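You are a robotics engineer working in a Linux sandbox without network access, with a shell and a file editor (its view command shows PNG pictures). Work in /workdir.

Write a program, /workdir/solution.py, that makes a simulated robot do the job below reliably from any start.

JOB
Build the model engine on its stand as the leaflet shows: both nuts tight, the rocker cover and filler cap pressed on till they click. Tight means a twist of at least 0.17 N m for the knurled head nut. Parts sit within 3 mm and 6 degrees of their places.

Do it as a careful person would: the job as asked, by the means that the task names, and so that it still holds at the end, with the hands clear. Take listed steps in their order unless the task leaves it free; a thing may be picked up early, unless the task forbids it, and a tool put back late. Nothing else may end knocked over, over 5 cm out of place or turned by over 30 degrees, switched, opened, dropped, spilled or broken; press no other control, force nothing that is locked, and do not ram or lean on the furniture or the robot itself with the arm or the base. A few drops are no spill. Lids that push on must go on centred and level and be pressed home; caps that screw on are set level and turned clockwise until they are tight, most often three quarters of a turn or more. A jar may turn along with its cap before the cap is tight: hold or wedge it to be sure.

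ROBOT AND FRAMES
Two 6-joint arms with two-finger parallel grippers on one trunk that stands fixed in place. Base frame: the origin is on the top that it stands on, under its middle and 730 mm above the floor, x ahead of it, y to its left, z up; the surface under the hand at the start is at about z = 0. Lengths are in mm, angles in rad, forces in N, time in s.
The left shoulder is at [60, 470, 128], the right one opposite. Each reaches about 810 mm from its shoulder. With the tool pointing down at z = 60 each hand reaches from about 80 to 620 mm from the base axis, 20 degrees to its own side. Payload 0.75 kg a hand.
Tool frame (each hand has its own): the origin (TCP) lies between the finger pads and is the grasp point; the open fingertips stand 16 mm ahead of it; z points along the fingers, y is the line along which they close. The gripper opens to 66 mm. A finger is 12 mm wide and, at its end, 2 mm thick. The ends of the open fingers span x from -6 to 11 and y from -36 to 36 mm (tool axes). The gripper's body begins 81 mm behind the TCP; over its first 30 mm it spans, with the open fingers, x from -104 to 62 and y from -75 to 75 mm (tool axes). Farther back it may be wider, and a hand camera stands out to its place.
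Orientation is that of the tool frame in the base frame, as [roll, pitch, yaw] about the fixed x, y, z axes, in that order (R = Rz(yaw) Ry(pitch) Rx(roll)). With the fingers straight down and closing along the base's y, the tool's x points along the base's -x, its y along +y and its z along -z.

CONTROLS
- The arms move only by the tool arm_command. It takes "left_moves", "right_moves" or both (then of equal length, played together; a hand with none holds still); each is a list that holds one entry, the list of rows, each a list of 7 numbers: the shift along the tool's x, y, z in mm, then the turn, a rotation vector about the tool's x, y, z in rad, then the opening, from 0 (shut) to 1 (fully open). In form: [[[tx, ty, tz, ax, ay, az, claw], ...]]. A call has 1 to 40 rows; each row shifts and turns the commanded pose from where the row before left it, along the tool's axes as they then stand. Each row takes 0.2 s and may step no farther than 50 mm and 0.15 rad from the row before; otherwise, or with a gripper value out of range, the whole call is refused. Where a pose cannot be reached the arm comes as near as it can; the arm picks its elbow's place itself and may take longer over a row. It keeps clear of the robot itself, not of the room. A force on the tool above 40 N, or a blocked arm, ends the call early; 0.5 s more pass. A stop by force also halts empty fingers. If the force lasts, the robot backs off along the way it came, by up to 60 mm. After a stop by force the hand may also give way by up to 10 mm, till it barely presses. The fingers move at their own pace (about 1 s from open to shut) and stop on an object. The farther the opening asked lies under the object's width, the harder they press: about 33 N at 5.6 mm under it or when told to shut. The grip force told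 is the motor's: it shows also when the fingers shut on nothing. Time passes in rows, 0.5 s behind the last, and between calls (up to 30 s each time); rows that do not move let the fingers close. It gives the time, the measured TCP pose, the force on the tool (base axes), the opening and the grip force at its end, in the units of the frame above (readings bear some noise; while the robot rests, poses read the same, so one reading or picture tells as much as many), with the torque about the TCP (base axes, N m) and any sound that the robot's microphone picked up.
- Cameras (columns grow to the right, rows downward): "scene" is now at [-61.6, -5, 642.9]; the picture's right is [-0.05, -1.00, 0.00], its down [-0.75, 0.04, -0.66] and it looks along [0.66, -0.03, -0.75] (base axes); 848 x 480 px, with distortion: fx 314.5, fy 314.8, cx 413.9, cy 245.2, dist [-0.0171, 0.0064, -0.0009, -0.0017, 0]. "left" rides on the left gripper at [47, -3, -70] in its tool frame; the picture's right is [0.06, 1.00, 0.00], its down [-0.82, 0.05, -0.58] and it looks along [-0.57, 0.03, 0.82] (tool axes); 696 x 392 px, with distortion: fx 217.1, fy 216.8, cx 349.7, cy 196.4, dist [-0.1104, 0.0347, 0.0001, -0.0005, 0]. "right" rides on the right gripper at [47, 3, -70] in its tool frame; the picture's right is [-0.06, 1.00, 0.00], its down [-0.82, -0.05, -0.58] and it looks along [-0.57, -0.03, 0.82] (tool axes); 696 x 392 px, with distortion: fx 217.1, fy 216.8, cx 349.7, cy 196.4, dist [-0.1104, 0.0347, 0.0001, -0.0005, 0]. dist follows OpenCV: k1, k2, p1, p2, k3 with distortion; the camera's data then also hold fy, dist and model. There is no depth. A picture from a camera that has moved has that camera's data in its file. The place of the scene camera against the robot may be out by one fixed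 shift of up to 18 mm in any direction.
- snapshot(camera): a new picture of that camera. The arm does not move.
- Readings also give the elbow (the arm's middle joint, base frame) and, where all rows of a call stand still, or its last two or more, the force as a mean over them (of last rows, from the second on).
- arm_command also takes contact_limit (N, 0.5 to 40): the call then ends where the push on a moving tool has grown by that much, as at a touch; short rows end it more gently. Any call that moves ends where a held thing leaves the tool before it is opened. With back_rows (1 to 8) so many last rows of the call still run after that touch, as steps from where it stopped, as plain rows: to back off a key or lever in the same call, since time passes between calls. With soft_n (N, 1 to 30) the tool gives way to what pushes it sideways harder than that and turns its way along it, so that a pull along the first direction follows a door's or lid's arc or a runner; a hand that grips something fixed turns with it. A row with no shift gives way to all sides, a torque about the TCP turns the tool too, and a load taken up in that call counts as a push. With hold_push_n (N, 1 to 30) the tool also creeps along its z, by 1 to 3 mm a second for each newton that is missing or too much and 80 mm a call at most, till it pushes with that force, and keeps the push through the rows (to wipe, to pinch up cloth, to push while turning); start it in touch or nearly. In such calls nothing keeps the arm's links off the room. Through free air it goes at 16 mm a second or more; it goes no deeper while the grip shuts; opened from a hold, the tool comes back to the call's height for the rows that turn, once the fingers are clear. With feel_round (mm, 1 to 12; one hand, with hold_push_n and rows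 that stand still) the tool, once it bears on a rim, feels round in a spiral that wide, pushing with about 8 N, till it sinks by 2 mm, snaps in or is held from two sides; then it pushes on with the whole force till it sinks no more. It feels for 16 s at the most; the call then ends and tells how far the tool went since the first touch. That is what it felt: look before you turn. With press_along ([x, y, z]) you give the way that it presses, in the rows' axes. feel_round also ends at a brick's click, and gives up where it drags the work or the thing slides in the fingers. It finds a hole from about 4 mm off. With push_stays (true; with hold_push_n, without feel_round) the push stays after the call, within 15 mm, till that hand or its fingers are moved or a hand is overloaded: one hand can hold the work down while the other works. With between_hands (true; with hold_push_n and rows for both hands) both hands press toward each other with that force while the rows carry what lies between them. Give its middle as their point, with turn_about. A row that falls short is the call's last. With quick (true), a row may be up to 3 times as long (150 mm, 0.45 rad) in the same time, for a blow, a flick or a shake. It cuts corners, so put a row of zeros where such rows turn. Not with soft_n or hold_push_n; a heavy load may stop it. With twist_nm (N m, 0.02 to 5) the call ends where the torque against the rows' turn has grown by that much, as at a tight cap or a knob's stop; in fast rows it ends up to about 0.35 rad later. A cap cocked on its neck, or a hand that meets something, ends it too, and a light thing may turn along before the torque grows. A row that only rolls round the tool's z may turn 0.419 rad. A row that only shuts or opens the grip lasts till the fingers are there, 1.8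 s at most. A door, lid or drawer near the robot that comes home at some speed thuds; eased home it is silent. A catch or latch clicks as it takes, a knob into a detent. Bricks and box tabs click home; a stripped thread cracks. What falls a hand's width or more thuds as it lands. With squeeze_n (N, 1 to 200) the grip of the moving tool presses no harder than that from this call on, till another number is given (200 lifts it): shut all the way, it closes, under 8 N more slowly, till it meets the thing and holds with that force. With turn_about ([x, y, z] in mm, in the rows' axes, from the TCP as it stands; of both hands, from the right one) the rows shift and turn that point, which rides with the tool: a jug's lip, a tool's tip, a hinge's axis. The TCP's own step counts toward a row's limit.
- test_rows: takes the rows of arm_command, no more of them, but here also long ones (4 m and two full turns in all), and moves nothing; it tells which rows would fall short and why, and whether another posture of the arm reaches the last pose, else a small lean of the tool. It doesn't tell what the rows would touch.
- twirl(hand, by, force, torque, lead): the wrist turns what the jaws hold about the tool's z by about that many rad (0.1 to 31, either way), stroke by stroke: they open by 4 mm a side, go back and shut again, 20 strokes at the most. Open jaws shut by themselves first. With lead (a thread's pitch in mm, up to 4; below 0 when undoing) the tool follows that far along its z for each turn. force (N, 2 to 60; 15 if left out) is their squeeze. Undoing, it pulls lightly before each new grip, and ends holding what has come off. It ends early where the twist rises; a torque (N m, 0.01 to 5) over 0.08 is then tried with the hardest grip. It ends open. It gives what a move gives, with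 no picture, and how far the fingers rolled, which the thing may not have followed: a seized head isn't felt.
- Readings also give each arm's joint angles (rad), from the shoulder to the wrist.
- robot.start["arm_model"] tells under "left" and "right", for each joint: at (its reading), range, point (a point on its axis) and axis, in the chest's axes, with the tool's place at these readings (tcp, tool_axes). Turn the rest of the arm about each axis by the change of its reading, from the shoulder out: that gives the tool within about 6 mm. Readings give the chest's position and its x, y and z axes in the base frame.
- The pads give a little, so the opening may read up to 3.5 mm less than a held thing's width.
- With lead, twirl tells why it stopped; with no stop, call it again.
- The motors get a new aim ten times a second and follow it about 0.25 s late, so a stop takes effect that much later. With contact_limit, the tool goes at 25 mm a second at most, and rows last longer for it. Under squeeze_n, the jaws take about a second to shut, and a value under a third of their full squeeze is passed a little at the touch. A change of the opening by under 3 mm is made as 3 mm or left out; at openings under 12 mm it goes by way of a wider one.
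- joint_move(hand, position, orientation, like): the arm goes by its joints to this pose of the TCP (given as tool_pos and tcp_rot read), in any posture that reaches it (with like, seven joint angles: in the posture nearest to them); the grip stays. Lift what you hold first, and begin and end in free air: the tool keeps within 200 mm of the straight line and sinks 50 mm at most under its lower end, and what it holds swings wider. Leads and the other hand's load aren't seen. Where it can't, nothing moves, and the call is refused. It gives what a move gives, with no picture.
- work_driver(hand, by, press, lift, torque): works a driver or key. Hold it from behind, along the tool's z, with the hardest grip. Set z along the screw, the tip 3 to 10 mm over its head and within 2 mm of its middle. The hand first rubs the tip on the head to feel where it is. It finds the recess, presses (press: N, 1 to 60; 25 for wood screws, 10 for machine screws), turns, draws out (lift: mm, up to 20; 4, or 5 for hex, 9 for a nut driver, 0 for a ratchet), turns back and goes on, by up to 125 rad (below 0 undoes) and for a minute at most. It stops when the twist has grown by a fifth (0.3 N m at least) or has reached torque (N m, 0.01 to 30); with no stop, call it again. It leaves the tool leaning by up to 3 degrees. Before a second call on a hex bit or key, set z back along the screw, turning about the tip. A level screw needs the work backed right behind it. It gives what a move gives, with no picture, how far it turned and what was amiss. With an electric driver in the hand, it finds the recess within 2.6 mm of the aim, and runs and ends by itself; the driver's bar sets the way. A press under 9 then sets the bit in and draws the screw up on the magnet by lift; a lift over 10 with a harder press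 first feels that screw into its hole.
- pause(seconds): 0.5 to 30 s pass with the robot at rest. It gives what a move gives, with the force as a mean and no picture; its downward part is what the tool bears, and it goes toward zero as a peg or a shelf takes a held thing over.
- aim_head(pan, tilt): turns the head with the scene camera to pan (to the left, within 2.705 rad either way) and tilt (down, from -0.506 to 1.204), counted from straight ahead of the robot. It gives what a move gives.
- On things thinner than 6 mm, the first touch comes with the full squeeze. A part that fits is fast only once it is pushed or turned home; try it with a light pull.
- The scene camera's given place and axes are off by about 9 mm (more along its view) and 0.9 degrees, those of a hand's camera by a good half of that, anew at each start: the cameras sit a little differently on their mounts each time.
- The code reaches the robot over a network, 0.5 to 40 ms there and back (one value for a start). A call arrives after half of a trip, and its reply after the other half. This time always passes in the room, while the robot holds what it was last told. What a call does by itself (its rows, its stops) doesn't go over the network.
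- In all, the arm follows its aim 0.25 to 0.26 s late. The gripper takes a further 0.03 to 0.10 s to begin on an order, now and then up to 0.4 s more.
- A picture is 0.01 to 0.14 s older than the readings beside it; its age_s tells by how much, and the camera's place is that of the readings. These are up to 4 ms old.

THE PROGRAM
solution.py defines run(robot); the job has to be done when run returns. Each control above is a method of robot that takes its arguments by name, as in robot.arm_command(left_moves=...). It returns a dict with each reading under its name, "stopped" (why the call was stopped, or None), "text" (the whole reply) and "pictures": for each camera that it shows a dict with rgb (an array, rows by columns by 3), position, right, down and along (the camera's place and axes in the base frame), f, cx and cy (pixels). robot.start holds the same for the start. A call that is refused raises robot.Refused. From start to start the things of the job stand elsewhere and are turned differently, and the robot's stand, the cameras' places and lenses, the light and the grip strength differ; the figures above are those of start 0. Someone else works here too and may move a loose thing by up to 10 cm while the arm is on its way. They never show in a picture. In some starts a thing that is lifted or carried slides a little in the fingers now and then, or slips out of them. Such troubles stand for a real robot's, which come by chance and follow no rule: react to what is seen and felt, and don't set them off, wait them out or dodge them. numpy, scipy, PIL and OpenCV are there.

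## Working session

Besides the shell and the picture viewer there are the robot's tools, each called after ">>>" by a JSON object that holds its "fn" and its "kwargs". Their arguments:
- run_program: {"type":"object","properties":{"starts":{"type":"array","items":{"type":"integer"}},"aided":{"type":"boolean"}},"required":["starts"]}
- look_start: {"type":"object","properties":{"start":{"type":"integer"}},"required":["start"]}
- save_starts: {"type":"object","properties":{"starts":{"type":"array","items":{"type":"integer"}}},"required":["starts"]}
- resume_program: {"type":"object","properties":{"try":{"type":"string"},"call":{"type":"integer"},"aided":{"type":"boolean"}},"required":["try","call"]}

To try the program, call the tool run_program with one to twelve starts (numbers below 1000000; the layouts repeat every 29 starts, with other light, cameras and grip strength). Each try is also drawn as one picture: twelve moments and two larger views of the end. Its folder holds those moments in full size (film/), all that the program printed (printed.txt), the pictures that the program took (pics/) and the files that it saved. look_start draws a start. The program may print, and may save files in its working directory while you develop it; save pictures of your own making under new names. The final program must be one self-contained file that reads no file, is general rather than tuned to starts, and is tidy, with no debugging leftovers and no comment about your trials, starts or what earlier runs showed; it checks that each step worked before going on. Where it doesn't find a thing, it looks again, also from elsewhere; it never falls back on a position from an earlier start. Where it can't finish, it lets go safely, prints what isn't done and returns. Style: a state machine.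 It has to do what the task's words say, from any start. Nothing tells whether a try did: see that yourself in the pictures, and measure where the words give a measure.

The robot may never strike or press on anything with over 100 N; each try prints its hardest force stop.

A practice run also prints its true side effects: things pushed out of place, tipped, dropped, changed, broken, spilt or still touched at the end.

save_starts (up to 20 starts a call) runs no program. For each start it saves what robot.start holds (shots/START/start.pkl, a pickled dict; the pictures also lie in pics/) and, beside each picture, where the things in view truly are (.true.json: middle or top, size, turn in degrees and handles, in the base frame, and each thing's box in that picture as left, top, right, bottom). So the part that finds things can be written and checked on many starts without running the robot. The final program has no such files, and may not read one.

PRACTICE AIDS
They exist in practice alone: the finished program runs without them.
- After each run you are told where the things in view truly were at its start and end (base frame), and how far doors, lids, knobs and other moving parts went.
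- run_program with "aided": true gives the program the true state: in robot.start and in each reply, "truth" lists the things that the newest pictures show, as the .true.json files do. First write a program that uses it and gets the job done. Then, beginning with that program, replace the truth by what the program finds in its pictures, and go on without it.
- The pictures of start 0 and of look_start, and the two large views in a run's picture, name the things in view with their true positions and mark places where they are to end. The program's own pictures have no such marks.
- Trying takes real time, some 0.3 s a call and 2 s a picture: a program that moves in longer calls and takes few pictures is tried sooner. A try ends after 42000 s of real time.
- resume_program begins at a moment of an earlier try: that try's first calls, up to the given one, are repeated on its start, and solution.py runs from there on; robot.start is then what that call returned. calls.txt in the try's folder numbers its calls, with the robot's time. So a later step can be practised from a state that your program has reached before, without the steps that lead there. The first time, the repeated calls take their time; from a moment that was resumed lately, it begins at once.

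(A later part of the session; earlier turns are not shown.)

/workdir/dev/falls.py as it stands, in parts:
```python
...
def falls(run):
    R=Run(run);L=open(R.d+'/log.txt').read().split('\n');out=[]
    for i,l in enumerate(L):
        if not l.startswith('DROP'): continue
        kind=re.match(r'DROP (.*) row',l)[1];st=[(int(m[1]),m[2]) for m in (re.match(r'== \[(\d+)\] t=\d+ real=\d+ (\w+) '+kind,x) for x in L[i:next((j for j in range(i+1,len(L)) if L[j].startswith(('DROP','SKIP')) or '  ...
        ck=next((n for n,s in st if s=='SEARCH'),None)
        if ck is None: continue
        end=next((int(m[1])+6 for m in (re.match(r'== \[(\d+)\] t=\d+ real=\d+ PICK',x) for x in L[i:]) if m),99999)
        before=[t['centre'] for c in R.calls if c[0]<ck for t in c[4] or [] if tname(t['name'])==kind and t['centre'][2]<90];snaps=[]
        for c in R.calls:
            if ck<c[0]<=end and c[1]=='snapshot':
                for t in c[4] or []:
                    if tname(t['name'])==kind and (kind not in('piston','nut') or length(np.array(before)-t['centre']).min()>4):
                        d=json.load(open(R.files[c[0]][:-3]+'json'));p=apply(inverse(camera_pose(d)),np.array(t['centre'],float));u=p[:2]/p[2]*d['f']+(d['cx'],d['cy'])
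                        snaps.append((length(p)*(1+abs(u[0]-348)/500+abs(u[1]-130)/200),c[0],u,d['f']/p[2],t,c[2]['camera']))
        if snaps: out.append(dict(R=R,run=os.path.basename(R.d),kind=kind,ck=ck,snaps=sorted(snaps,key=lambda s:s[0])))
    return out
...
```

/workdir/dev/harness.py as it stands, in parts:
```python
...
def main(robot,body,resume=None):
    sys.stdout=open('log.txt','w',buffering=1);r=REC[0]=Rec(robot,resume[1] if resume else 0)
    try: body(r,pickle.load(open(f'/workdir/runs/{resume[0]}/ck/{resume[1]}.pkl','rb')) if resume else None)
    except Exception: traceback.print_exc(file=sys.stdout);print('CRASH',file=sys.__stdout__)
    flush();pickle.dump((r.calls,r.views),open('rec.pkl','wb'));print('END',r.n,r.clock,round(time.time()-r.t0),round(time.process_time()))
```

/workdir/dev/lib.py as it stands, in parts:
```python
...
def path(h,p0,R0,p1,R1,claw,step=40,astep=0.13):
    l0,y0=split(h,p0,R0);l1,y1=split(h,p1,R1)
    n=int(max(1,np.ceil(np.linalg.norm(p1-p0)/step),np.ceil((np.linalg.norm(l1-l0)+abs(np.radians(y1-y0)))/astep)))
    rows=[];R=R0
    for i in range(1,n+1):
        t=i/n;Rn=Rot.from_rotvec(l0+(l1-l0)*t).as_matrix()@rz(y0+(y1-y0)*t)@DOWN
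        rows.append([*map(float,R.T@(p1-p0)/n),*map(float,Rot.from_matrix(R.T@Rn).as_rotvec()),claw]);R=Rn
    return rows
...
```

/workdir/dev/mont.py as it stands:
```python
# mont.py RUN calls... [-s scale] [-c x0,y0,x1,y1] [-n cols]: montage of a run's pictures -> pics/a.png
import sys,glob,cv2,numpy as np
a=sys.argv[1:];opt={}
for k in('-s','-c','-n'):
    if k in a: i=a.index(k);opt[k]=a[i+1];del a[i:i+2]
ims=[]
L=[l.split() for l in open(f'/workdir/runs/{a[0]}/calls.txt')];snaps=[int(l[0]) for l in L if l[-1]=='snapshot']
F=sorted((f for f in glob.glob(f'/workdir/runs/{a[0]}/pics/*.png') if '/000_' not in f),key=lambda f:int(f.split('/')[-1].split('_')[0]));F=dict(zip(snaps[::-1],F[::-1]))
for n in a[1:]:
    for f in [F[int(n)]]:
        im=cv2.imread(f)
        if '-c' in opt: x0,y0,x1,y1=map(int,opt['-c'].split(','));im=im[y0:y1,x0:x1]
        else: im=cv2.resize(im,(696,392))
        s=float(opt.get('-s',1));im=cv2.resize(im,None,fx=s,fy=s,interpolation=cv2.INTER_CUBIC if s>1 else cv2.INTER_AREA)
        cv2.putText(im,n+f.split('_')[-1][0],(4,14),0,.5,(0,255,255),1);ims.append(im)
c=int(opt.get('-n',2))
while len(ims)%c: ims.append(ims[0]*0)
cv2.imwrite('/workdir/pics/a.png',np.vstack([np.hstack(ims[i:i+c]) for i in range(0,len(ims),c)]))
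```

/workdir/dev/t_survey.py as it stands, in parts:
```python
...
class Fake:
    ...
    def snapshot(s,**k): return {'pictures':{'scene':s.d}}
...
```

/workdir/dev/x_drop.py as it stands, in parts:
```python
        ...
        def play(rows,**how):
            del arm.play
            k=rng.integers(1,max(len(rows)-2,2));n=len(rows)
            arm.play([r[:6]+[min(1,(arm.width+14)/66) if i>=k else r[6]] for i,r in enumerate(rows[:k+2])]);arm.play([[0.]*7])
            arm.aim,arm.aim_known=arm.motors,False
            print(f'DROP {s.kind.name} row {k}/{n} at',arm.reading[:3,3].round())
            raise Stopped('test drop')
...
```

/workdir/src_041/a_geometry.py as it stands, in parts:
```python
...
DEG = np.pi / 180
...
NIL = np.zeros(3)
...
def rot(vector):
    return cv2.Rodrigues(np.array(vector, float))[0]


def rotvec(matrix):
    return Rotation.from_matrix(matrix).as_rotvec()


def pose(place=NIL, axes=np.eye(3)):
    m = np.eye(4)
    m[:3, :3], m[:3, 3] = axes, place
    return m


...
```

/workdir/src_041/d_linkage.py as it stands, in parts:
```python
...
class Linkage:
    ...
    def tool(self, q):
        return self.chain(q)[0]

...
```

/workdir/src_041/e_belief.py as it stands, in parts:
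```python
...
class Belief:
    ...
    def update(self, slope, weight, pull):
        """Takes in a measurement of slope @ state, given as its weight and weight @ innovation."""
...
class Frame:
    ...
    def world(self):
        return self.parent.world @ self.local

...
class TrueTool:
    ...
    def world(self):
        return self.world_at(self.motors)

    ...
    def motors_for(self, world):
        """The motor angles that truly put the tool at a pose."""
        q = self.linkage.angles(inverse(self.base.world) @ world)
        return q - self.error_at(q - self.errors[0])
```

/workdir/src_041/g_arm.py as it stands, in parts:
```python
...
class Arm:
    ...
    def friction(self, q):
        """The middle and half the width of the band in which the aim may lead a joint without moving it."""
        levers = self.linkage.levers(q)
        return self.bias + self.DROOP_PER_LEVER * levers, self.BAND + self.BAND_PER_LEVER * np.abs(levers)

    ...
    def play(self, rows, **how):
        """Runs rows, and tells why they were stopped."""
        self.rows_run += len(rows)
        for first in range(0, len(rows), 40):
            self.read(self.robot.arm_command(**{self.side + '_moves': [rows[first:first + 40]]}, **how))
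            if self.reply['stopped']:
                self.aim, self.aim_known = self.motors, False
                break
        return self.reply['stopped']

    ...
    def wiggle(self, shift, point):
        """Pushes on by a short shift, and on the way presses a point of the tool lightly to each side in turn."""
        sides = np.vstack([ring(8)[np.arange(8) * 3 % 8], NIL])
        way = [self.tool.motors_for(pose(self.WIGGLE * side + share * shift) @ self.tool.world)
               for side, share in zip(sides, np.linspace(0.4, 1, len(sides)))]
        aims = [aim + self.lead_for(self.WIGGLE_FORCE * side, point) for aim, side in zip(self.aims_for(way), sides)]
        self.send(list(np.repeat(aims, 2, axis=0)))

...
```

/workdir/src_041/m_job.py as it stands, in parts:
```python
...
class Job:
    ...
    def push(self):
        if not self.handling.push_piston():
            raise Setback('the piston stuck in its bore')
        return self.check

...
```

```bash
cd /workdir && awk '$2>640 && $2<820' runs/043_start206/calls.txt | tr '\n' ';' | sed 's/arm_command/a/g; s/snapshot/S/g; s/ s / /g' | head -c 2500; ls runs/043_start206/film
```

```text
472 645.6 a;473 645.6 S;474 654.3 a;475 654.3 S;476 659.5 a;477 659.5 S;478 660.1 test_rows;479 663.7 a;480 667.3 a;481 667.3 S;482 668.2 test_rows;483 673.8 a;484 673.8 S;485 681.2 a;486 681.2 S;487 683.3 a;488 683.3 S;489 687.3 a;490 689.3 a;491 689.3 S;492 692.0 a;493 692.0 S;494 696.1 a;495 696.2 S;496 702.3 a;497 702.4 S;498 711.5 a;499 711.5 S;500 715.7 a;501 718.3 a;502 718.3 S;503 723.8 a;504 723.8 S;505 732.5 a;506 732.5 S;507 737.1 a;508 739.5 a;509 739.5 S;510 742.3 a;511 745.6 a;512 745.7 S;513 747.9 a;514 748.0 S;515 753.5 a;516 753.6 S;517 760.3 a;518 760.3 S;519 764.4 a;520 764.4 S;521 770.0 a;522 770.0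 S;523 778.6 a;524 778.6 S;525 782.7 a;526 785.9 a;527 785.9 S;528 788.6 a;529 788.6 S;530 794.0 a;531 794.0 S;532 799.5 a;533 799.5 S;534 805.1 a;535 805.2 S;536 813.7 a;537 813.8 S;538 818.7 a;539 818.8 S;00_0s.png
01_270s.png
02_733s.png
03_1298s.png
04_1698s.png
05_2075s.png
06_2367s.png
07_2703s.png
08_2923s.png
09_3136s.png
10_3404s.png
11_3604s.png
```

```bash
cd /workdir && grep -n pause runs/043_start206/calls.txt | head; n=$(grep pause runs/043_start206/calls.txt | head -1 | cut -d' ' -f1); sed -n "$((n-16)),$((n+14))p" runs/043_start206/calls.txt | tr '\n' ';'
```

```text
427:427 535.5 s pause
683:683 1151.8 s pause
926:926 1790.5 s pause
1158:1158 2362.2 s pause
1402:1402 2987.1 s pause
411 517.8 s snapshot;412 519.2 s arm_command;413 520.4 s arm_command;414 520.4 s snapshot;415 520.5 s snapshot;416 522.3 s arm_command;417 522.3 s snapshot;418 524.1 s arm_command;419 524.1 s snapshot;420 525.9 s arm_command;421 525.9 s snapshot;422 527.1 s arm_command;423 528.2 s arm_command;424 529.4 s arm_command;425 529.4 s snapshot;426 534.0 s arm_command;427 535.5 s pause;428 535.5 s test_rows;429 536.3 s joint_move;430 537.6 s arm_command;431 539.5 s arm_command;432 539.6 s snapshot;433 545.6 s arm_command;434 545.6 s snapshot;435 548.9 s arm_command;436 548.9 s snapshot;437 550.6 s arm_command;438 553.8 s arm_command;439 554.8 s aim_head;440 554.9 s snapshot;441 556.0 s snapshot;
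```

```bash
cd /workdir && python3 dev/mont.py 043_start206 417 419 421 425 432 440 -n 3 -s 0.7; cat runs/043_start206/pics/$(ls runs/043_start206/pics | grep json | sort -n | awk -F_ '$1>=425' | head -3| tail -1) | cut -c1-80
```

```text
{"position": [451.5, -207.9, 166.4], "right": [0.998, -0.058, 0.0261], "down": [
```

View /workdir/pics/a.png

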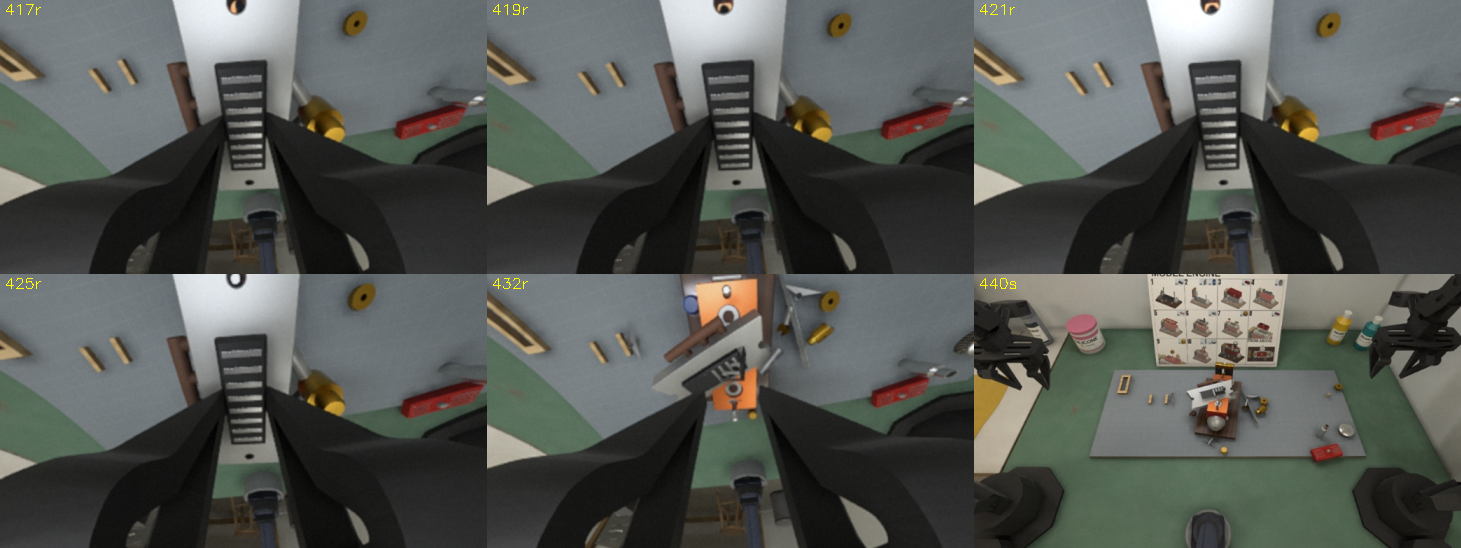

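```bash
cd /workdir && grep -l "crash" runs/*/log.txt; for f in $(grep -l "'crash'\|crash" runs/*/log.txt); do echo $f; grep -B22 -m1 crash $f | cut -c1-200; done | head -120
```

```text
runs/020_start26/log.txt
runs/020_start26/log.txt
== [439] t=623 real=940 SCREW nut me [356.1   9.3 123.3] z116.3 y-15.0 T0.5 | true [362.0, 9.0, 130.0] [123.0, 137.0] y-63.0 T0
  [441] look l nut:54,0.86,4.1 diator:45,0.88,1.1 head:135,0.72,2.3
   stroke 2.686477317843136 [0.1 0.1 0.1] 20.9 [-0.4 -0.7 25.8]
== [445] t=634 real=991 SCREW nut me [355.2   9.5 131.3] z124.3 y-14.8 T0.4 | true [362.0, 9.0, 130.0] [123.0, 137.0] y-63.0 T0
  [447] look l nut:54,0.85,1.5 diator:30,0.85,1.4 head:102,0.78,2.5
   stroke 2.686207339101766 [ 0.1 -0.   0.1] 20.9 [ 0.1  2.4 26.7]
== [451] t=646 real=1036 SCREW nut me [355.1   9.  131.4] z124.4 y-14.8 T0.4 | true [362.0, 9.0, 129.0] [122.0, 136.0] y-10.0 T0
  [453] look l nut:52,0.86,1.6 diator:31,0.92,1.7 head:106,0.78,2.1
   stroke 2.689056029405126 [-0.1  0.   0.1] 21.2 [-0.3  0.7 22.2]
== [457] t=658 real=1085 SCREW nut me [356.2   8.8 131.1] z124.1 y-15.3 T0.5 | true [363.0, 9.0, 128.0] [121.0, 135.0] y37.0 T0
  [459] look l nut:54,0.87,1.2 diator:29,0.92,2.5 head:102,0.77,2.5
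   stroke 2.6943641942559884 [-0.1 -0.1  0.1] 21.4 [-0.3  0.6 20.9]
== [462] t=669 real=1135 SCREW nut me [356.8   8.6 130.7] z123.7 y-15.4 T0.5 | true [363.0, 9.0, 127.0] [120.0, 134.0] y84.0 T0
  [464] look l nut:54,0.77,1.2 diator:29,0.92,3.2 head:99,0.73,4.5
   stroke 2.686390880644103 [0.1 0.  0.1] 21.9 [-0.3  0.7 22.3]
== [468] t=682 real=1193 SCREW nut me [356.7   8.3 130.4] z123.4 y-14.8 T0.5 | true [363.0, 9.0, 126.0] [119.0, 133.0] y132.0 T0
  [470] look l nut:51,0.80,0.9 diator:33,0.92,3.6 head:102,0.75,4.2
   stroke 2.6875399575800842 [ 0.1 -0.   0.1] 22.3 [-0.3  0.7 19.6]
== [473] t=692 real=1233 SCREW nut me [356.5   8.1 130.2] z123.2 y-14.6 T0.5 | true [363.0, 9.0, 126.0] [119.0, 133.0] y180.0 T0
  [475] look l nut:54,0.75,1.7 diator:30,0.91,4.9 head:101,0.71,1.9
   stroke 2.6839979703425305 [ 0.1 -0.1  0.1] 20.9 [ 1.1  0.9 16.8]
== [482] t=710 real=1368 SCREW nut me [357.1   7.9 129.9] z122.9 y-14.9 T0.5 | true [364.0, 9.0, 125.0] [118.0, 132.0] y-129.0 T0
  [483] arm_command stopped in row 14 (left hand): the force on the tool passed its limit at 50 N (the readings are from after the stop); the commanded pose is now the measured one {'heard': 'crash'}
```

```bash
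cd /workdir && cat > solution.py <<'E'
import pickle
def run(robot):
    s=robot.start
    print({k:v for k,v in s.items() if k not in('pictures','truth','text') and not k.startswith('left')})
    print(s.get('text'))
    for t in s.get('truth') or []: print(t)
E
```

```text
(no output)
```

>>> {"fn": "resume_program", "kwargs": {"try": "043_start206", "call": 426, "aided": true}}

```text
start 206: the program ran to its end; ended at 534 s after 0 calls; force stops 0; side effects: cylinder head broken; picture: runs/044_start206/film.png
truly, at the start (base frame, mm): engine display stand middle [369.0, 9.0, 70.0], turned -172.0 degrees; model engine block middle [469.0, 160.0, 30.0], turned -90.0 degrees; model piston middle [245.0, 139.0, 21.0], turned 84.0 degrees; model piston middle [267.0, 264.0, 21.0], turned 144.0 degrees; model piston middle [508.0, 283.0, 21.0], turned -93.0 degrees; model piston middle [424.0, 352.0, 12.0], turned 82.0 degrees; model head gasket middle [384.0, 160.0, 19.0], turned -90.0 degrees; model cylinder head middle [454.0, -257.0, 28.0], turned -90.0 degrees; model air cleaner middle [272.0, -395.0, 18.0], turned -105.0 degrees; model exhaust stack middle [257.0, -315.0, 39.0], turned 117.0 degrees; model radiator core middle [444.0, 278.0, 54.0], turned -90.0 degrees; model oil filter middle [379.0, 352.0, 17.0], turned 121.0 degrees; knurled head nut middle [433.0, -418.0, 16.0], turned 9.0 degrees; knurled head nut middle [374.0, -168.0, 16.0], turned -173.0 degrees; model rocker cover middle [201.0, -320.0, 21.0], turned 103.0 degrees; model filler cap middle [211.0, -40.0, 16.0], turned -85.0 degrees
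truly, at the end (base frame, mm): engine display stand middle [354.0, -31.0, 70.0], turned 171.0 degrees; model engine block middle [347.0, -29.0, 74.0], turned 171.0 degrees; model piston middle [310.0, -24.0, 83.0], turned 137.0 degrees; model piston middle [335.0, -27.0, 75.0], turned 169.0 degrees; model piston middle [384.0, -35.0, 82.0], turned -99.0 degrees; model piston middle [360.0, -31.0, 75.0], turned 23.0 degrees; model head gasket middle [347.0, -30.0, 96.0], turned -8.0 degrees; model cylinder head middle [-8554.0, 8943.0, -60711.0], turned 171.0 degrees; model air cleaner middle [272.0, -395.0, 18.0], turned -105.0 degrees; model exhaust stack middle [257.0, -315.0, 39.0], turned 117.0 degrees; model radiator core middle [442.0, -45.0, 70.0], turned -9.0 degrees; model oil filter middle [404.0, 4.0, 42.0], turned 69.0 degrees; knurled head nut middle [433.0, -418.0, 16.0], turned 9.0 degrees; knurled head nut middle [374.0, -169.0, 16.0], turned -172.0 degrees; model rocker cover middle [201.0, -320.0, 21.0], turned 103.0 degrees; model filler cap middle [209.0, -41.0, 16.0], turned -85.0 degrees
hest axes: [[1.0, 0.0, 0.0], [0.0, 1.0, 0.0], [0.0, 0.0, 1.0]]
head pan, tilt: [0.0, 0.998]
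heard: crash
stopped in row 18 (right hand): the held thing left the tool; the commanded pose is now the measured one
{'name': 'engine display stand', 'centre': [354.0, -31.0, 70.0], 'size': [208.0, 116.0, 121.0], 'yaw': 171.0, 'tilt': 0, 'foot_top_z': [9.0, 130.0]}
{'name': 'model engine block', 'centre': [347.0, -29.0, 74.0], 'size': [130.0, 52.0, 42.0], 'yaw': 171.0, 'tilt': 0, 'foot_top_z': [53.0, 95.0]}
{'name': 'model piston', 'centre': [310.0, -24.0, 83.0], 'size': [20.0, 20.0, 24.0], 'yaw': 137.0, 'tilt': 0, 'foot_top_z': [71.0, 95.0]}
{'name': 'model piston', 'centre': [335.0, -27.0, 75.0], 'size': [20.0, 20.0, 24.0], 'yaw': 169.0, 'tilt': 0, 'foot_top_z': [63.0, 87.0]}
{'name': 'model piston', 'centre': [384.0, -35.0, 82.0], 'size': [20.0, 20.0, 24.0], 'yaw': -99.0, 'tilt': 0, 'foot_top_z': [70.0, 94.0]}
{'name': 'model piston', 'centre': [360.0, -31.0, 75.0], 'size': [20.0, 20.0, 24.0], 'yaw': 23.0, 'tilt': 1, 'foot_top_z': [63.0, 87.0]}
{'name': 'model head gasket', 'centre': [347.0, -30.0, 96.0], 'size': [130.0, 52.0, 2.0], 'yaw': -8.0, 'tilt': 0, 'foot_top_z': [95.0, 97.0]}
{'name': 'model cylinder head', 'centre': [-8554.0, 8943.0, -60711.0], 'size': [130.0, 100.0, 38.0], 'yaw': 171.0, 'tilt': 1, 'foot_top_z': [-60731.0, -60691.0]}
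{'name': 'model air cleaner', 'centre': [272.0, -395.0, 18.0], 'size': [42.0, 42.0, 18.0], 'yaw': -105.0, 'tilt': 0, 'foot_top_z': [9.0, 27.0]}
{'name': 'model exhaust stack', 'centre': [257.0, -315.0, 39.0], 'size': [18.0, 18.0, 60.0], 'yaw': 117.0, 'tilt': 0, 'foot_top_z': [9.0, 69.0]}
{'name': 'model radiator core', 'centre': [442.0, -45.0, 70.0], 'size': [14.0, 56.0, 90.0], 'yaw': -9.0, 'tilt': 0, 'foot_top_z': [25.0, 115.0]}
{'name': 'model oil filter', 'centre': [404.0, 4.0, 42.0], 'size': [20.0, 20.0, 34.0], 'yaw': 69.0, 'tilt': 0, 'foot_top_z': [25.0, 59.0]}
{'name': 'knurled head nut', 'centre': [433.0, -418.0, 16.0], 'size': [23.0, 23.0, 14.0], 'yaw': 9.0, 'tilt': 0, 'foot_top_z': [9.0, 23.0]}
{'name': 'knurled head nut', 'centre': [374.0, -169.0, 16.0], 'size': [23.0, 23.0, 14.0], 'yaw': -172.0, 'tilt': 0, 'foot_top_z': [9.0, 23.0]}
{'name': 'model rocker cover', 'centre': [201.0, -320.0, 21.0], 'size': [78.0, 34.0, 24.0], 'yaw': 103.0, 'tilt': 0, 'foot_top_z': [9.0, 33.0]}
{'name': 'model filler cap', 'centre': [209.0, -41.0, 16.0], 'size': [17.0, 17.0, 14.0], 'yaw': -85.0, 'tilt': 0, 'foot_top_z': [9.0, 23.0]}
```

```bash
cd /workdir && head -c 1500 runs/044_start206/printed.txt; ls runs/044_start206; cat > solution.py <<'E'
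def run(robot):
    s=robot.pause(seconds=0.5)
    print({k:v for k,v in s.items() if k.startswith('right')})
    s=robot.snapshot(camera='scene')
    for t in s.get('truth') or []:
        if 'stand' in t['name'] or 'cylinder' in t['name']: print(t)
E
```

```text
{'stopped': 'stopped in row 18 (right hand): the held thing left the tool; the commanded pose is now the measured one', 'clock': 534.0, 'right_tool_pos': [342.4, -25.4, 149.0], 'right_tcp_rot': [-3.135, -0.047, -0.166], 'right_wrist_force': [4.0, 4.6, 1.2], 'right_moment': [-0.04, 0.06, 0.03], 'right_width': 0.0, 'right_finger_force': 25.8, 'right_joint angles': [1.021, 0.614, 0.0, 0.923, -0.04, 1.58, -1.957], 'right_elbow': [176.1, -281.0, 339.0], "right joints allow a turn about the tool's z of": [4.887, -1.047], 'chest position': [0.1, -0.1, 127.9], 'chest axes': [[1.0, 0.0, 0.0], [0.0, 1.0, 0.0], [0.0, 0.0, 1.0]], 'head pan, tilt': [0.0, 0.998], 'heard': 'crash', 'stopped in row 18 (right hand)': 'the held thing left the tool; the commanded pose is now the measured one', 'arm_model': {'left': {'at': [0.92869, 0.46513, 0.0, 0.7833, 0.00017, 1.91742, 0.92293], 'range': [[-3.05433, 3.05433], [-1.81514, 1.22173], [0.0, 0.0], [0.03491, 3.10669], [-3.05433, 3.05433], [-1.8326, 2.19911], [-3.05433, 3.05433]], 'point': [[60.0, 470.0, -48.0], [60.0, 470.0, 0.0], [60.0, 470.0, 0.0], [172.5, 319.6, 241.4], [286.1, 167.7, 304.8], [342.9, 91.7, 336.5], [341.4, 93.8, 231.8]], 'axis': [[0.0, 0.0, -1.0], [0.8008, 0.5989, 0.0], [0.0, 0.0, 0.0], [0.8008, 0.5989, 0.0], [-0.5681, 0.7596, -0.3168], [0.8008, 0.5989, -0.0001], [0.0146, -0.0193, 0.9997]], 'slides': [False, False, False, False, False, False, False], 'tcp': [340.1, 95.6, 136.8], 'tool_axes': [[-0.9999, 0.0047, 0.0139], [0.005, 0.9calls.txt
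film
film.png
printed.txt
solution.py
```

>>> {"fn": "resume_program", "kwargs": {"try": "043_start206", "call": 425, "aided": true}}

```text
start 206: the program ran to its end; ended at 530 s after 2 calls; force stops 0; side effects: cylinder head is still touched; picture: runs/045_start206/film.png
truly, at the start (base frame, mm): engine display stand middle [369.0, 9.0, 70.0], turned -172.0 degrees; model engine block middle [469.0, 160.0, 30.0], turned -90.0 degrees; model piston middle [245.0, 139.0, 21.0], turned 84.0 degrees; model piston middle [267.0, 264.0, 21.0], turned 144.0 degrees; model piston middle [508.0, 283.0, 21.0], turned -93.0 degrees; model piston middle [424.0, 352.0, 12.0], turned 82.0 degrees; model head gasket middle [384.0, 160.0, 19.0], turned -90.0 degrees; model cylinder head middle [454.0, -257.0, 28.0], turned -90.0 degrees; model air cleaner middle [272.0, -395.0, 18.0], turned -105.0 degrees; model exhaust stack middle [257.0, -315.0, 39.0], turned 117.0 degrees; model radiator core middle [444.0, 278.0, 54.0], turned -90.0 degrees; model oil filter middle [379.0, 352.0, 17.0], turned 121.0 degrees; knurled head nut middle [433.0, -418.0, 16.0], turned 9.0 degrees; knurled head nut middle [374.0, -168.0, 16.0], turned -173.0 degrees; model rocker cover middle [201.0, -320.0, 21.0], turned 103.0 degrees; model filler cap middle [211.0, -40.0, 16.0], turned -85.0 degrees
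truly, at the end (base frame, mm): engine display stand middle [354.0, -31.0, 70.0], turned 171.0 degrees; model engine block middle [347.0, -29.0, 74.0], turned 171.0 degrees; model piston middle [310.0, -24.0, 83.0], turned 137.0 degrees; model piston middle [335.0, -27.0, 75.0], turned 169.0 degrees; model piston middle [360.0, -31.0, 75.0], turned 23.0 degrees; model head gasket middle [346.0, -29.0, 96.0], turned -9.0 degrees; model cylinder head middle [345.0, -34.0, 140.0], turned 171.0 degrees; model air cleaner middle [272.0, -395.0, 18.0], turned -105.0 degrees; model exhaust stack middle [257.0, -315.0, 39.0], turned 117.0 degrees; model radiator core middle [442.0, -45.0, 70.0], turned -9.0 degrees; model oil filter middle [404.0, 4.0, 42.0], turned 69.0 degrees; knurled head nut middle [433.0, -418.0, 16.0], turned 9.0 degrees; knurled head nut middle [374.0, -169.0, 16.0], turned -173.0 degrees; model rocker cover middle [201.0, -320.0, 21.0], turned 103.0 degrees; model filler cap middle [211.0, -40.0, 16.0], turned -85.0 degrees; engine project board middle [354.0, -53.0, 12.0], turned -90.0 degrees
{'right_tool_pos': [343.0, -25.7, 154.5], 'right_tcp_rot': [-3.136, -0.047, -0.173], 'right_wrist_force': [-2.8, -5.3, -2.0], 'right_mean force': [-2.82, -5.25, -2.13], 'right_moment': [0.1, -0.07, 0.15], 'right_width': 22.2, 'right_finger_force': 33.2, 'right_joint angles': [1.019, 0.618, 0.0, 0.897, -0.042, 1.602, -1.951], 'right_elbow': [176.1, -279.9, 337.9]}
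{'name': 'engine display stand', 'centre': [354.0, -31.0, 70.0], 'size': [208.0, 116.0, 121.0], 'yaw': 171.0, 'tilt': 0, 'foot_top_z': [9.0, 130.0]}
{'name': 'model cylinder head', 'centre': [345.0, -34.0, 140.0], 'size': [130.0, 100.0, 38.0], 'yaw': 171.0, 'tilt': 0, 'foot_top_z': [120.0, 159.0]}
```

```bash
cat /workdir/runs/045_start206/printed.txt
```

```text
{'right_tool_pos': [343.0, -25.7, 154.5], 'right_tcp_rot': [-3.136, -0.047, -0.173], 'right_wrist_force': [-2.8, -5.3, -2.0], 'right_mean force': [-2.82, -5.25, -2.13], 'right_moment': [0.1, -0.07, 0.15], 'right_width': 22.2, 'right_finger_force': 33.2, 'right_joint angles': [1.019, 0.618, 0.0, 0.897, -0.042, 1.602, -1.951], 'right_elbow': [176.1, -279.9, 337.9]}
{'name': 'engine display stand', 'centre': [354.0, -31.0, 70.0], 'size': [208.0, 116.0, 121.0], 'yaw': 171.0, 'tilt': 0, 'foot_top_z': [9.0, 130.0]}
{'name': 'model cylinder head', 'centre': [345.0, -34.0, 140.0], 'size': [130.0, 100.0, 38.0], 'yaw': 171.0, 'tilt': 0, 'foot_top_z': [120.0, 159.0]}
```

```bash
cd /workdir && cat > dev/x_break.py <<'E'
from harness import *
from m_job import *
def head(r):
    t=r.calls[-1][4] or []
    h=[x for x in t if 'cylinder' in x['name']];s=[x for x in t if 'stand' in x['name']]
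    return (h[0]['centre'],h[0]['foot_top_z'],h[0]['yaw'],h[0]['tilt']) if h else None,(s[0]['centre'],s[0]['yaw']) if s else None
def body(robot,obj,N=25):
    robot.start.update({k:v for k,v in robot.pause(seconds=0.5).items() if k!='pictures'})
    arm=Arm(robot,'right',Belief());arm.opening=0
    top=arm.tool.world.copy();rng=np.random.default_rng(int(time.time()))
    q=arm.motors;mid,band=arm.friction(q);d=arm.tool.motors_for(pose(-5*Z)@top)-q
    arm.aim,arm.aim_known=q+mid+band*np.clip(d/.0015,-1,1),True
    for c in range(N):
        for k in range(4):
            t0=time.time()
            arm.wiggle(-4.5*Z+np.r_[rng.normal(0,.5,2),0]-np.clip((arm.tool.world-top)[:3,3]*(1,1,0),-1.2,1.2),np.array([0,0,37.]))
            print(c,k,(arm.tool.world-top)[:3,3],arm.force,arm.moment,arm.width,head(robot),round(time.time()-t0,1))
            if (arm.tool.world-top)[2,3]<-6: break
        for k in range(4):
            arm.wiggle(min(-(arm.tool.world-top)[2,3]+1,6)*Z,np.array([0,0,37.])) if k else arm.push(pose(1*Z)@top)
            print('  up',(arm.tool.world-top)[:3,3],arm.force,head(robot))
            if (arm.tool.world-top)[2,3]>-.5: break
E
cat > solution.py <<'E'
import sys; sys.path[:0]=['/workdir/dev']
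import harness,x_break
def run(robot): harness.main(robot,x_break.body)
E
```

```text
(no output)
```

>>> {"fn": "resume_program", "kwargs": {"try": "043_start206", "call": 425, "aided": true}}

```text
start 206: the program ran to its end; ended at 561 s after 10 calls; force stops 0; side effects: cylinder head broken; bit~0/0 is still touched; picture: runs/046_start206/film.png
truly, at the start (base frame, mm): engine display stand middle [369.0, 9.0, 70.0], turned -172.0 degrees; model engine block middle [469.0, 160.0, 30.0], turned -90.0 degrees; model piston middle [245.0, 139.0, 21.0], turned 84.0 degrees; model piston middle [267.0, 264.0, 21.0], turned 144.0 degrees; model piston middle [508.0, 283.0, 21.0], turned -93.0 degrees; model piston middle [424.0, 352.0, 12.0], turned 82.0 degrees; model head gasket middle [384.0, 160.0, 19.0], turned -90.0 degrees; model cylinder head middle [454.0, -257.0, 28.0], turned -90.0 degrees; model air cleaner middle [272.0, -395.0, 18.0], turned -105.0 degrees; model exhaust stack middle [257.0, -315.0, 39.0], turned 117.0 degrees; model radiator core middle [444.0, 278.0, 54.0], turned -90.0 degrees; model oil filter middle [379.0, 352.0, 17.0], turned 121.0 degrees; knurled head nut middle [433.0, -418.0, 16.0], turned 9.0 degrees; knurled head nut middle [374.0, -168.0, 16.0], turned -173.0 degrees; model rocker cover middle [201.0, -320.0, 21.0], turned 103.0 degrees; model filler cap middle [211.0, -40.0, 16.0], turned -85.0 degrees
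truly, at the end (base frame, mm): engine display stand middle [355.0, -31.0, 70.0], turned 171.0 degrees; model engine block middle [346.0, -30.0, 74.0], turned 171.0 degrees; model piston middle [309.0, -24.0, 83.0], turned 137.0 degrees; model piston middle [383.0, -36.0, 82.0], turned -99.0 degrees; model head gasket middle [347.0, -30.0, 96.0], turned -9.0 degrees; model cylinder head middle [-8554.0, 8944.0, -60711.0], turned 171.0 degrees; model air cleaner middle [272.0, -395.0, 18.0], turned -105.0 degrees; model exhaust stack middle [257.0, -315.0, 39.0], turned 117.0 degrees; model radiator core middle [442.0, -45.0, 70.0], turned -9.0 degrees; model oil filter middle [404.0, 3.0, 42.0], turned 69.0 degrees; knurled head nut middle [374.0, -169.0, 16.0], turned -173.0 degrees; model rocker cover middle [201.0, -320.0, 21.0], turned 103.0 degrees; model filler cap middle [211.0, -40.0, 16.0], turned -85.0 degrees; engine project board middle [354.0, -53.0, 12.0], turned -90.0 degrees; engine leaflet middle [631.0, -24.0, 133.0], turned -90.0 degrees; silicone tub middle [647.0, 443.0, 50.0], turned -76.0 degrees
CRASH
```

```bash
cat /workdir/runs/046_start206/log.txt | sed 's/\.0\b//g; s/  */ /g' | cut -c1-170 | (head -24; echo ...; tail -12)
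```

```text
0 0 [ 0.4 0.2 -15.3] [-4.3 -5.8 -2.8] [ 0.1 -0.1 0. ] 22.2 (([345, -34, 125], [105, 144], 171, 1), ([354, -31, 70], 171)) 22.6
 up [ 0.1 0.3 -8.7] [ 1.1 1.2 -3.1] (([345, -34, 131], [112, 151], 171, 1), ([354, -31, 70], 171))
 up [ 0.8 1.1 -14.5] [-4. -4.8 -3.3] (([346, -33, 126], [104, 147], 171, 2), ([354, -31, 70], 171))
 up [ 1. 1.2 -19.9] [-4.5 -6. -2.6] (([346, -33, 120], [98, 143], 171, 3), ([354, -31, 70], 171))
 up [ 2.1 1.5 -22.8] [ 0.4 -0.2 5.4] (([347, -33, 118], [96, 139], 171, 3), ([354, -31, 70], 171))
1 0 [ 2.2 1. -23.1] [-5.8 -8.3 10.7] [ 0.2 -0.2 0.1] 22.2 (([347, -33, 117], [96, 138], 171, 3), ([354, -31, 70], 171)) 52.4
 up [ 1.1 0.4 -15.5] [ 4. 7.6 -1.4] (([346, -34, 124], [104, 145], 171, 1), ([354, -31, 70], 171))
 up [ 1.1 0.8 -22.2] [-1.4 -0.9 -0.5] (([346, -33, 118], [97, 139], 171, 2), ([354, -31, 70], 171))
 [10] arm_command stopped in row 4 (right hand): the held thing left the tool; the commanded pose is now the measured one {'heard': 'crash'}
Traceback (most recent call last):
 File "/workdir/dev/harness.py", line 38, in main
 try: body(r,pickle.load(open(f'/workdir/runs/{resume[0]}/ck/{resume[1]}.pkl','rb')) if resume else None)
 ~~~~^^^^^^^^^^^^^^^^^^^^^^^^^^^^^^^^^^^^^^^^^^^^^^^^^^^^^^^^^^^^^^^^^^^^^^^^^^^^^^^^^^^^^^^^^^^^^^^
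 File "/workdir/dev/x_break.py", line 20, in body
 arm.wiggle(min(-(arm.tool.world-top)[2,3]+1,6)*Z,np.array([0,0,37.])) if k else arm.push(pose(1*Z)@top)
 ~~~~~~~~~~^^^^^^^^^^^^^^^^^^^^^^^^^^^^^^^^^^^^^^^^^^^^^^^^^^^^^^^^^^^
 File "/workdir/src/g_arm.py", line 197, in wiggle
 self.send(list(np.repeat(aims, 2, axis=0)))
 ~~~~~~~~~^^^^^^^^^^^^^^^^^^^^^^^^^^^^^^^^^^
 File "/workdir/src/g_arm.py", line 128, in send
 raise Stopped(self.reply['stopped'])
g_arm.Stopped: stopped in row 4 (right hand): the held thing left the tool; the commanded pose is now the measured one
END 10 560.9 242 0
...
```

```bash
cd /workdir && cat > dev/x_break.py <<'E'
from harness import *
from m_job import *
def head(r):
    t=r.calls[-1][4] or []
    h=[x for x in t if 'cylinder' in x['name']];s=[x for x in t if 'stand' in x['name']]
    return (h[0]['centre'],h[0]['foot_top_z'],h[0]['yaw'],h[0]['tilt']) if h else None,(s[0]['centre'],s[0]['yaw'],s[0]['tilt']) if s else None
P=np.array([0,0,37.])
def setup(robot):
    robot.start.update({k:v for k,v in robot.pause(seconds=0.5).items() if k!='pictures'})
    arm=Arm(robot,'right',Belief());arm.opening=0
    top=arm.tool.world.copy();q=arm.motors;mid,band=arm.friction(q);d=arm.tool.motors_for(pose(-5*Z)@top)-q
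    arm.aim,arm.aim_known=q+mid+band*np.clip(d/.0015,-1,1),True
    arm.bias=arm.tool.motors_for(pose(10*Z)@top)-q
    def say(*a): print(*a,(arm.tool.world-top)[:3,3],rotvec(top[:3,:3].T@arm.tool.world[:3,:3])/DEG,arm.force,100*arm.moment,arm.width,head(robot),round(robot.calls[-1][5]))
    return arm,top,say
def static(robot,obj):
    arm,top,say=setup(robot)
    low=pose(-14*Z)@top
    arm.push(low);say('down')
    for name,v in (('x',X),('y',Y)):
        for s in (2,4,0,-2,-4,0):
            arm.push(low@pose(s*v));say(name,s)
    for name,v in (('yaw',Z),('roll',X),('pitch',Y)):
        for s in (2,4,0,-2,-4,0):
            arm.push(low@pose(P)@pose(NIL,rot(s*DEG*v))@pose(-P));say(name,s)
E
cat > solution.py <<'E'
import sys; sys.path[:0]=['/workdir/dev']
import harness,x_break
def run(robot): harness.main(robot,x_break.static)
E
```

```text
(no output)
```

>>> {"fn": "resume_program", "kwargs": {"try": "043_start206", "call": 425, "aided": true}}

```text
start 206: the program ran to its end; ended at 549 s after 17 calls; force stops 0; side effects: cylinder head broken; picture: runs/047_start206/film.png
truly, at the start (base frame, mm): engine display stand middle [369.0, 9.0, 70.0], turned -172.0 degrees; model engine block middle [469.0, 160.0, 30.0], turned -90.0 degrees; model piston middle [245.0, 139.0, 21.0], turned 84.0 degrees; model piston middle [267.0, 264.0, 21.0], turned 144.0 degrees; model piston middle [508.0, 283.0, 21.0], turned -93.0 degrees; model piston middle [424.0, 352.0, 12.0], turned 82.0 degrees; model head gasket middle [384.0, 160.0, 19.0], turned -90.0 degrees; model cylinder head middle [454.0, -257.0, 28.0], turned -90.0 degrees; model air cleaner middle [272.0, -395.0, 18.0], turned -105.0 degrees; model exhaust stack middle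 [257.0, -315.0, 39.0], turned 117.0 degrees; model radiator core middle [444.0, 278.0, 54.0], turned -90.0 degrees; model oil filter middle [379.0, 352.0, 17.0], turned 121.0 degrees; knurled head nut middle [433.0, -418.0, 16.0], turned 9.0 degrees; knurled head nut middle [374.0, -168.0, 16.0], turned -173.0 degrees; model rocker cover middle [201.0, -320.0, 21.0], turned 103.0 degrees; model filler cap middle [211.0, -40.0, 16.0], turned -85.0 degrees
truly, at the end (base frame, mm): engine display stand middle [354.0, -31.0, 70.0], turned 171.0 degrees; model engine block middle [347.0, -29.0, 74.0], turned 171.0 degrees; model piston middle [310.0, -24.0, 83.0], turned 137.0 degrees; model piston middle [384.0, -35.0, 82.0], turned -99.0 degrees; model head gasket middle [347.0, -30.0, 96.0], turned -9.0 degrees; model cylinder head middle [-8554.0, 8943.0, -60711.0], turned 171.0 degrees; model air cleaner middle [272.0, -395.0, 18.0], turned -105.0 degrees; model exhaust stack middle [257.0, -315.0, 39.0], turned 117.0 degrees; model radiator core middle [442.0, -45.0, 70.0], turned -9.0 degrees; model oil filter middle [404.0, 4.0, 42.0], turned 67.0 degrees; knurled head nut middle [433.0, -418.0, 16.0], turned 9.0 degrees; knurled head nut middle [374.0, -169.0, 16.0], turned -173.0 degrees; model rocker cover middle [201.0, -320.0, 21.0], turned 103.0 degrees; model filler cap middle [211.0, -40.0, 16.0], turned -85.0 degrees; engine project board middle [354.0, -53.0, 12.0], turned -90.0 degrees; engine leaflet middle [631.0, -24.0, 133.0], turned -90.0 degrees
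CRASH
```

```bash
cat /workdir/runs/047_start206/log.txt | sed 's/\.0\b//g; s/  */ /g' | grep -v "File\|~~\|Trace" | cut -c1-170 | head -40
```

```text
down [ 0.6 0.8 -1.1] [-0.1 -0.1 0.1] [0.1 1.2 0.7] [-5. 7. 5.] 22.2 (([346, -33, 139], [119, 158], 171, 0), ([354, -31, 70], 171, 0)) 8
x 2 [ 1.6 0.6 -3.5] [-0.1 -0.1 -0.1] [1.2 4.3 6.2] [-16. 5. -4.] 22.2 (([347, -33, 136], [117, 156], 171, 0), ([354, -31, 70], 171, 0)) 8
x 4 [ 1.8 0.7 -2.6] [ 0. -0.3 -0.3] [-0.6 1.6 1.8] [-5. 4. -1.] 22.2 (([347, -33, 137], [118, 157], 171, 0), ([354, -31, 70], 171, 0)) 8
x 0 [ 1.6 -0.4 -3.5] [-0.2 -0.1 0.1] [2.7 5.3 6.7] [-10. 11. 6.] 22.2 (([347, -34, 136], [117, 155], 171, 0), ([354, -31, 70], 171, 0)) 8
x -2 [ 0.2 0.1 -7.6] [-0.3 -0.1 0.2] [3.6 4.8 0.9] [1. 0. 7.] 22.2 (([345, -34, 132], [113, 151], 171, 0), ([354, -31, 70], 171, 0)) 8
x -4 [ 0. 0.3 -8.2] [-0.4 0. 0.4] [4.5 4.5 1. ] [-3. 3. 13.] 22.2 (([345, -33, 132], [112, 151], 171, 0), ([354, -31, 70], 171, 0)) 6
x 0 [-0.1 0. -8.3] [-0.4 -0.2 -0.1] [-0.3 -1.4 -0.9] [ -3. -10. -5.] 22.2 (([345, -34, 132], [112, 151], 171, 0), ([354, -31, 70], 171, 0)) 6
y 2 [ 0. -0.1 -9.2] [-0.4 -0.2 -0.1] [3.9 6. 1.6] [-5. 2. 11.] 22.2 (([345, -34, 131], [111, 150], 171, 0), ([354, -31, 70], 171, 0)) 6
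y 4 [ 0. -0.1 -12.1] [-0.4 -0.2 -0.1] [ 6. 10.4 1. ] [ 3. -5. 15.] 22.2 (([345, -34, 128], [109, 147], 171, 0), ([354, -31, 70], 171, 0)) 7
y 0 [ 0.2 0. -9.4] [-0.4 -0.1 0. ] [-0.3 -1.7 -4.2] [14. -6. 19.] 22.2 (([345, -34, 131], [112, 150], 171, 0), ([354, -31, 70], 171, 0)) 7
y -2 [ 0.7 1. -14.7] [-1.5 -0.6 0.3] [-2.4 -5.9 -1.2] [-1. 0. 7.] 22.2 (([346, -33, 125], [105, 146], 171, 1), ([354, -31, 70], 171, 0)) 6
y -4 [ 1.2 1.2 -13. ] [-1.3 -0.4 -0. ] [2.9 3.9 0.7] [-8. 7. 11.] 22.2 (([346, -33, 127], [107, 147], 171, 1), ([354, -31, 70], 171, 0)) 4
y 0 [ 0.6 1.1 -14.2] [-1.1 -0.5 -0. ] [5. 8.7 1.2] [-8. -2. 6.] 22.2 (([345, -33, 126], [106, 146], 171, 1), ([354, -31, 70], 171, 0)) 5
yaw 2 [ 0.5 0.9 -14.2] [-1.2 -0.4 1.1] [6.1 8. 0.6] [ 6. 4. 48.] 22.3 (([345, -33, 126], [106, 146], 171, 1), ([354, -31, 70], 171, 0)) 5
 [16] arm_command None {'heard': 'crash'}
yaw 4 [ -0.4 0.8 -13.9] [-1.2 -0.4 3.3] [ 2.7 2.7 -1.6] [ 7. -4. 6.] 13.3 (([-8554, 8943, -60711], [-60731, -60691], 171, 0), ([354, -31, 70], 171, 0)) 6
 [17] arm_command stopped in row 1 (right hand): the held thing left the tool; the commanded pose is now the measured one {}
 try: body(r,pickle.load(open(f'/workdir/runs/{resume[0]}/ck/{resume[1]}.pkl','rb')) if resume else None)
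 arm.push(low@pose(P)@pose(NIL,rot(s*DEG*v))@pose(-P));say(name,s)
 self.send([aim + self.lead_for(force, point) for aim in self.aims_for(self.straight_way(goal, 6))], 1)
 raise Stopped(self.reply['stopped'])
g_arm.Stopped: stopped in row 1 (right hand): the held thing left the tool; the commanded pose is now the measured one
END 17 549 108 0
```

```bash
cd /workdir && cat >> dev/x_break.py <<'E'
def twist(robot,obj):
    arm,top,say=setup(robot)
    for sq in (14,22,200):
        arm.play([[0.]*7]*3,squeeze_n=sq);say('squeeze',sq,arm.reply['right_finger_force'])
        for sgn in (1,-1):
            n=0
            while abs(arm.moment[2])<(0.9 if sq==200 else .75) and n<14:
                arm.play([[0,0,0,0,0,sgn*.4*DEG,0]]);n+=1;say(sq,n,arm.reply['right_finger_force'])
            arm.play([[0,0,0,0,0,-sgn*.4*DEG*n/3,0]]*3)
E
sed -i 's/x_break.static/x_break.twist/' solution.py
```

```text
(no output)
```

>>> {"fn": "resume_program", "kwargs": {"try": "043_start206", "call": 425, "aided": true}}

```text
start 206: the program ran to its end; ended at 603 s after 94 calls; force stops 0; side effects: cylinder head broken; picture: runs/048_start206/film.png
truly, at the start (base frame, mm): engine display stand middle [369.0, 9.0, 70.0], turned -172.0 degrees; model engine block middle [469.0, 160.0, 30.0], turned -90.0 degrees; model piston middle [245.0, 139.0, 21.0], turned 84.0 degrees; model piston middle [267.0, 264.0, 21.0], turned 144.0 degrees; model piston middle [508.0, 283.0, 21.0], turned -93.0 degrees; model piston middle [424.0, 352.0, 12.0], turned 82.0 degrees; model head gasket middle [384.0, 160.0, 19.0], turned -90.0 degrees; model cylinder head middle [454.0, -257.0, 28.0], turned -90.0 degrees; model air cleaner middle [272.0, -395.0,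 18.0], turned -105.0 degrees; model exhaust stack middle [257.0, -315.0, 39.0], turned 117.0 degrees; model radiator core middle [444.0, 278.0, 54.0], turned -90.0 degrees; model oil filter middle [379.0, 352.0, 17.0], turned 121.0 degrees; knurled head nut middle [433.0, -418.0, 16.0], turned 9.0 degrees; knurled head nut middle [374.0, -168.0, 16.0], turned -173.0 degrees; model rocker cover middle [201.0, -320.0, 21.0], turned 103.0 degrees; model filler cap middle [211.0, -40.0, 16.0], turned -85.0 degrees
truly, at the end (base frame, mm): engine display stand middle [354.0, -31.0, 70.0], turned 171.0 degrees; model engine block middle [347.0, -30.0, 74.0], turned 171.0 degrees; model piston middle [310.0, -24.0, 83.0], turned 137.0 degrees; model piston middle [384.0, -35.0, 83.0], turned -99.0 degrees; model head gasket middle [346.0, -29.0, 96.0], turned -9.0 degrees; model cylinder head middle [-8555.0, 8943.0, -60711.0], turned 170.0 degrees; model air cleaner middle [271.0, -395.0, 18.0], turned -105.0 degrees; model exhaust stack middle [257.0, -315.0, 39.0], turned 117.0 degrees; model radiator core middle [442.0, -45.0, 70.0], turned -9.0 degrees; model oil filter middle [404.0, 4.0, 42.0], turned 69.0 degrees; knurled head nut middle [433.0, -418.0, 16.0], turned 9.0 degrees; knurled head nut middle [374.0, -169.0, 16.0], turned -173.0 degrees; model rocker cover middle [201.0, -320.0, 21.0], turned 103.0 degrees; model filler cap middle [184.0, -16.0, 8.0], turned -114.0 degrees; engine project board middle [354.0, -53.0, 12.0], turned -90.0 degrees; engine leaflet middle [631.0, -24.0, 133.0], turned -90.0 degrees
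```

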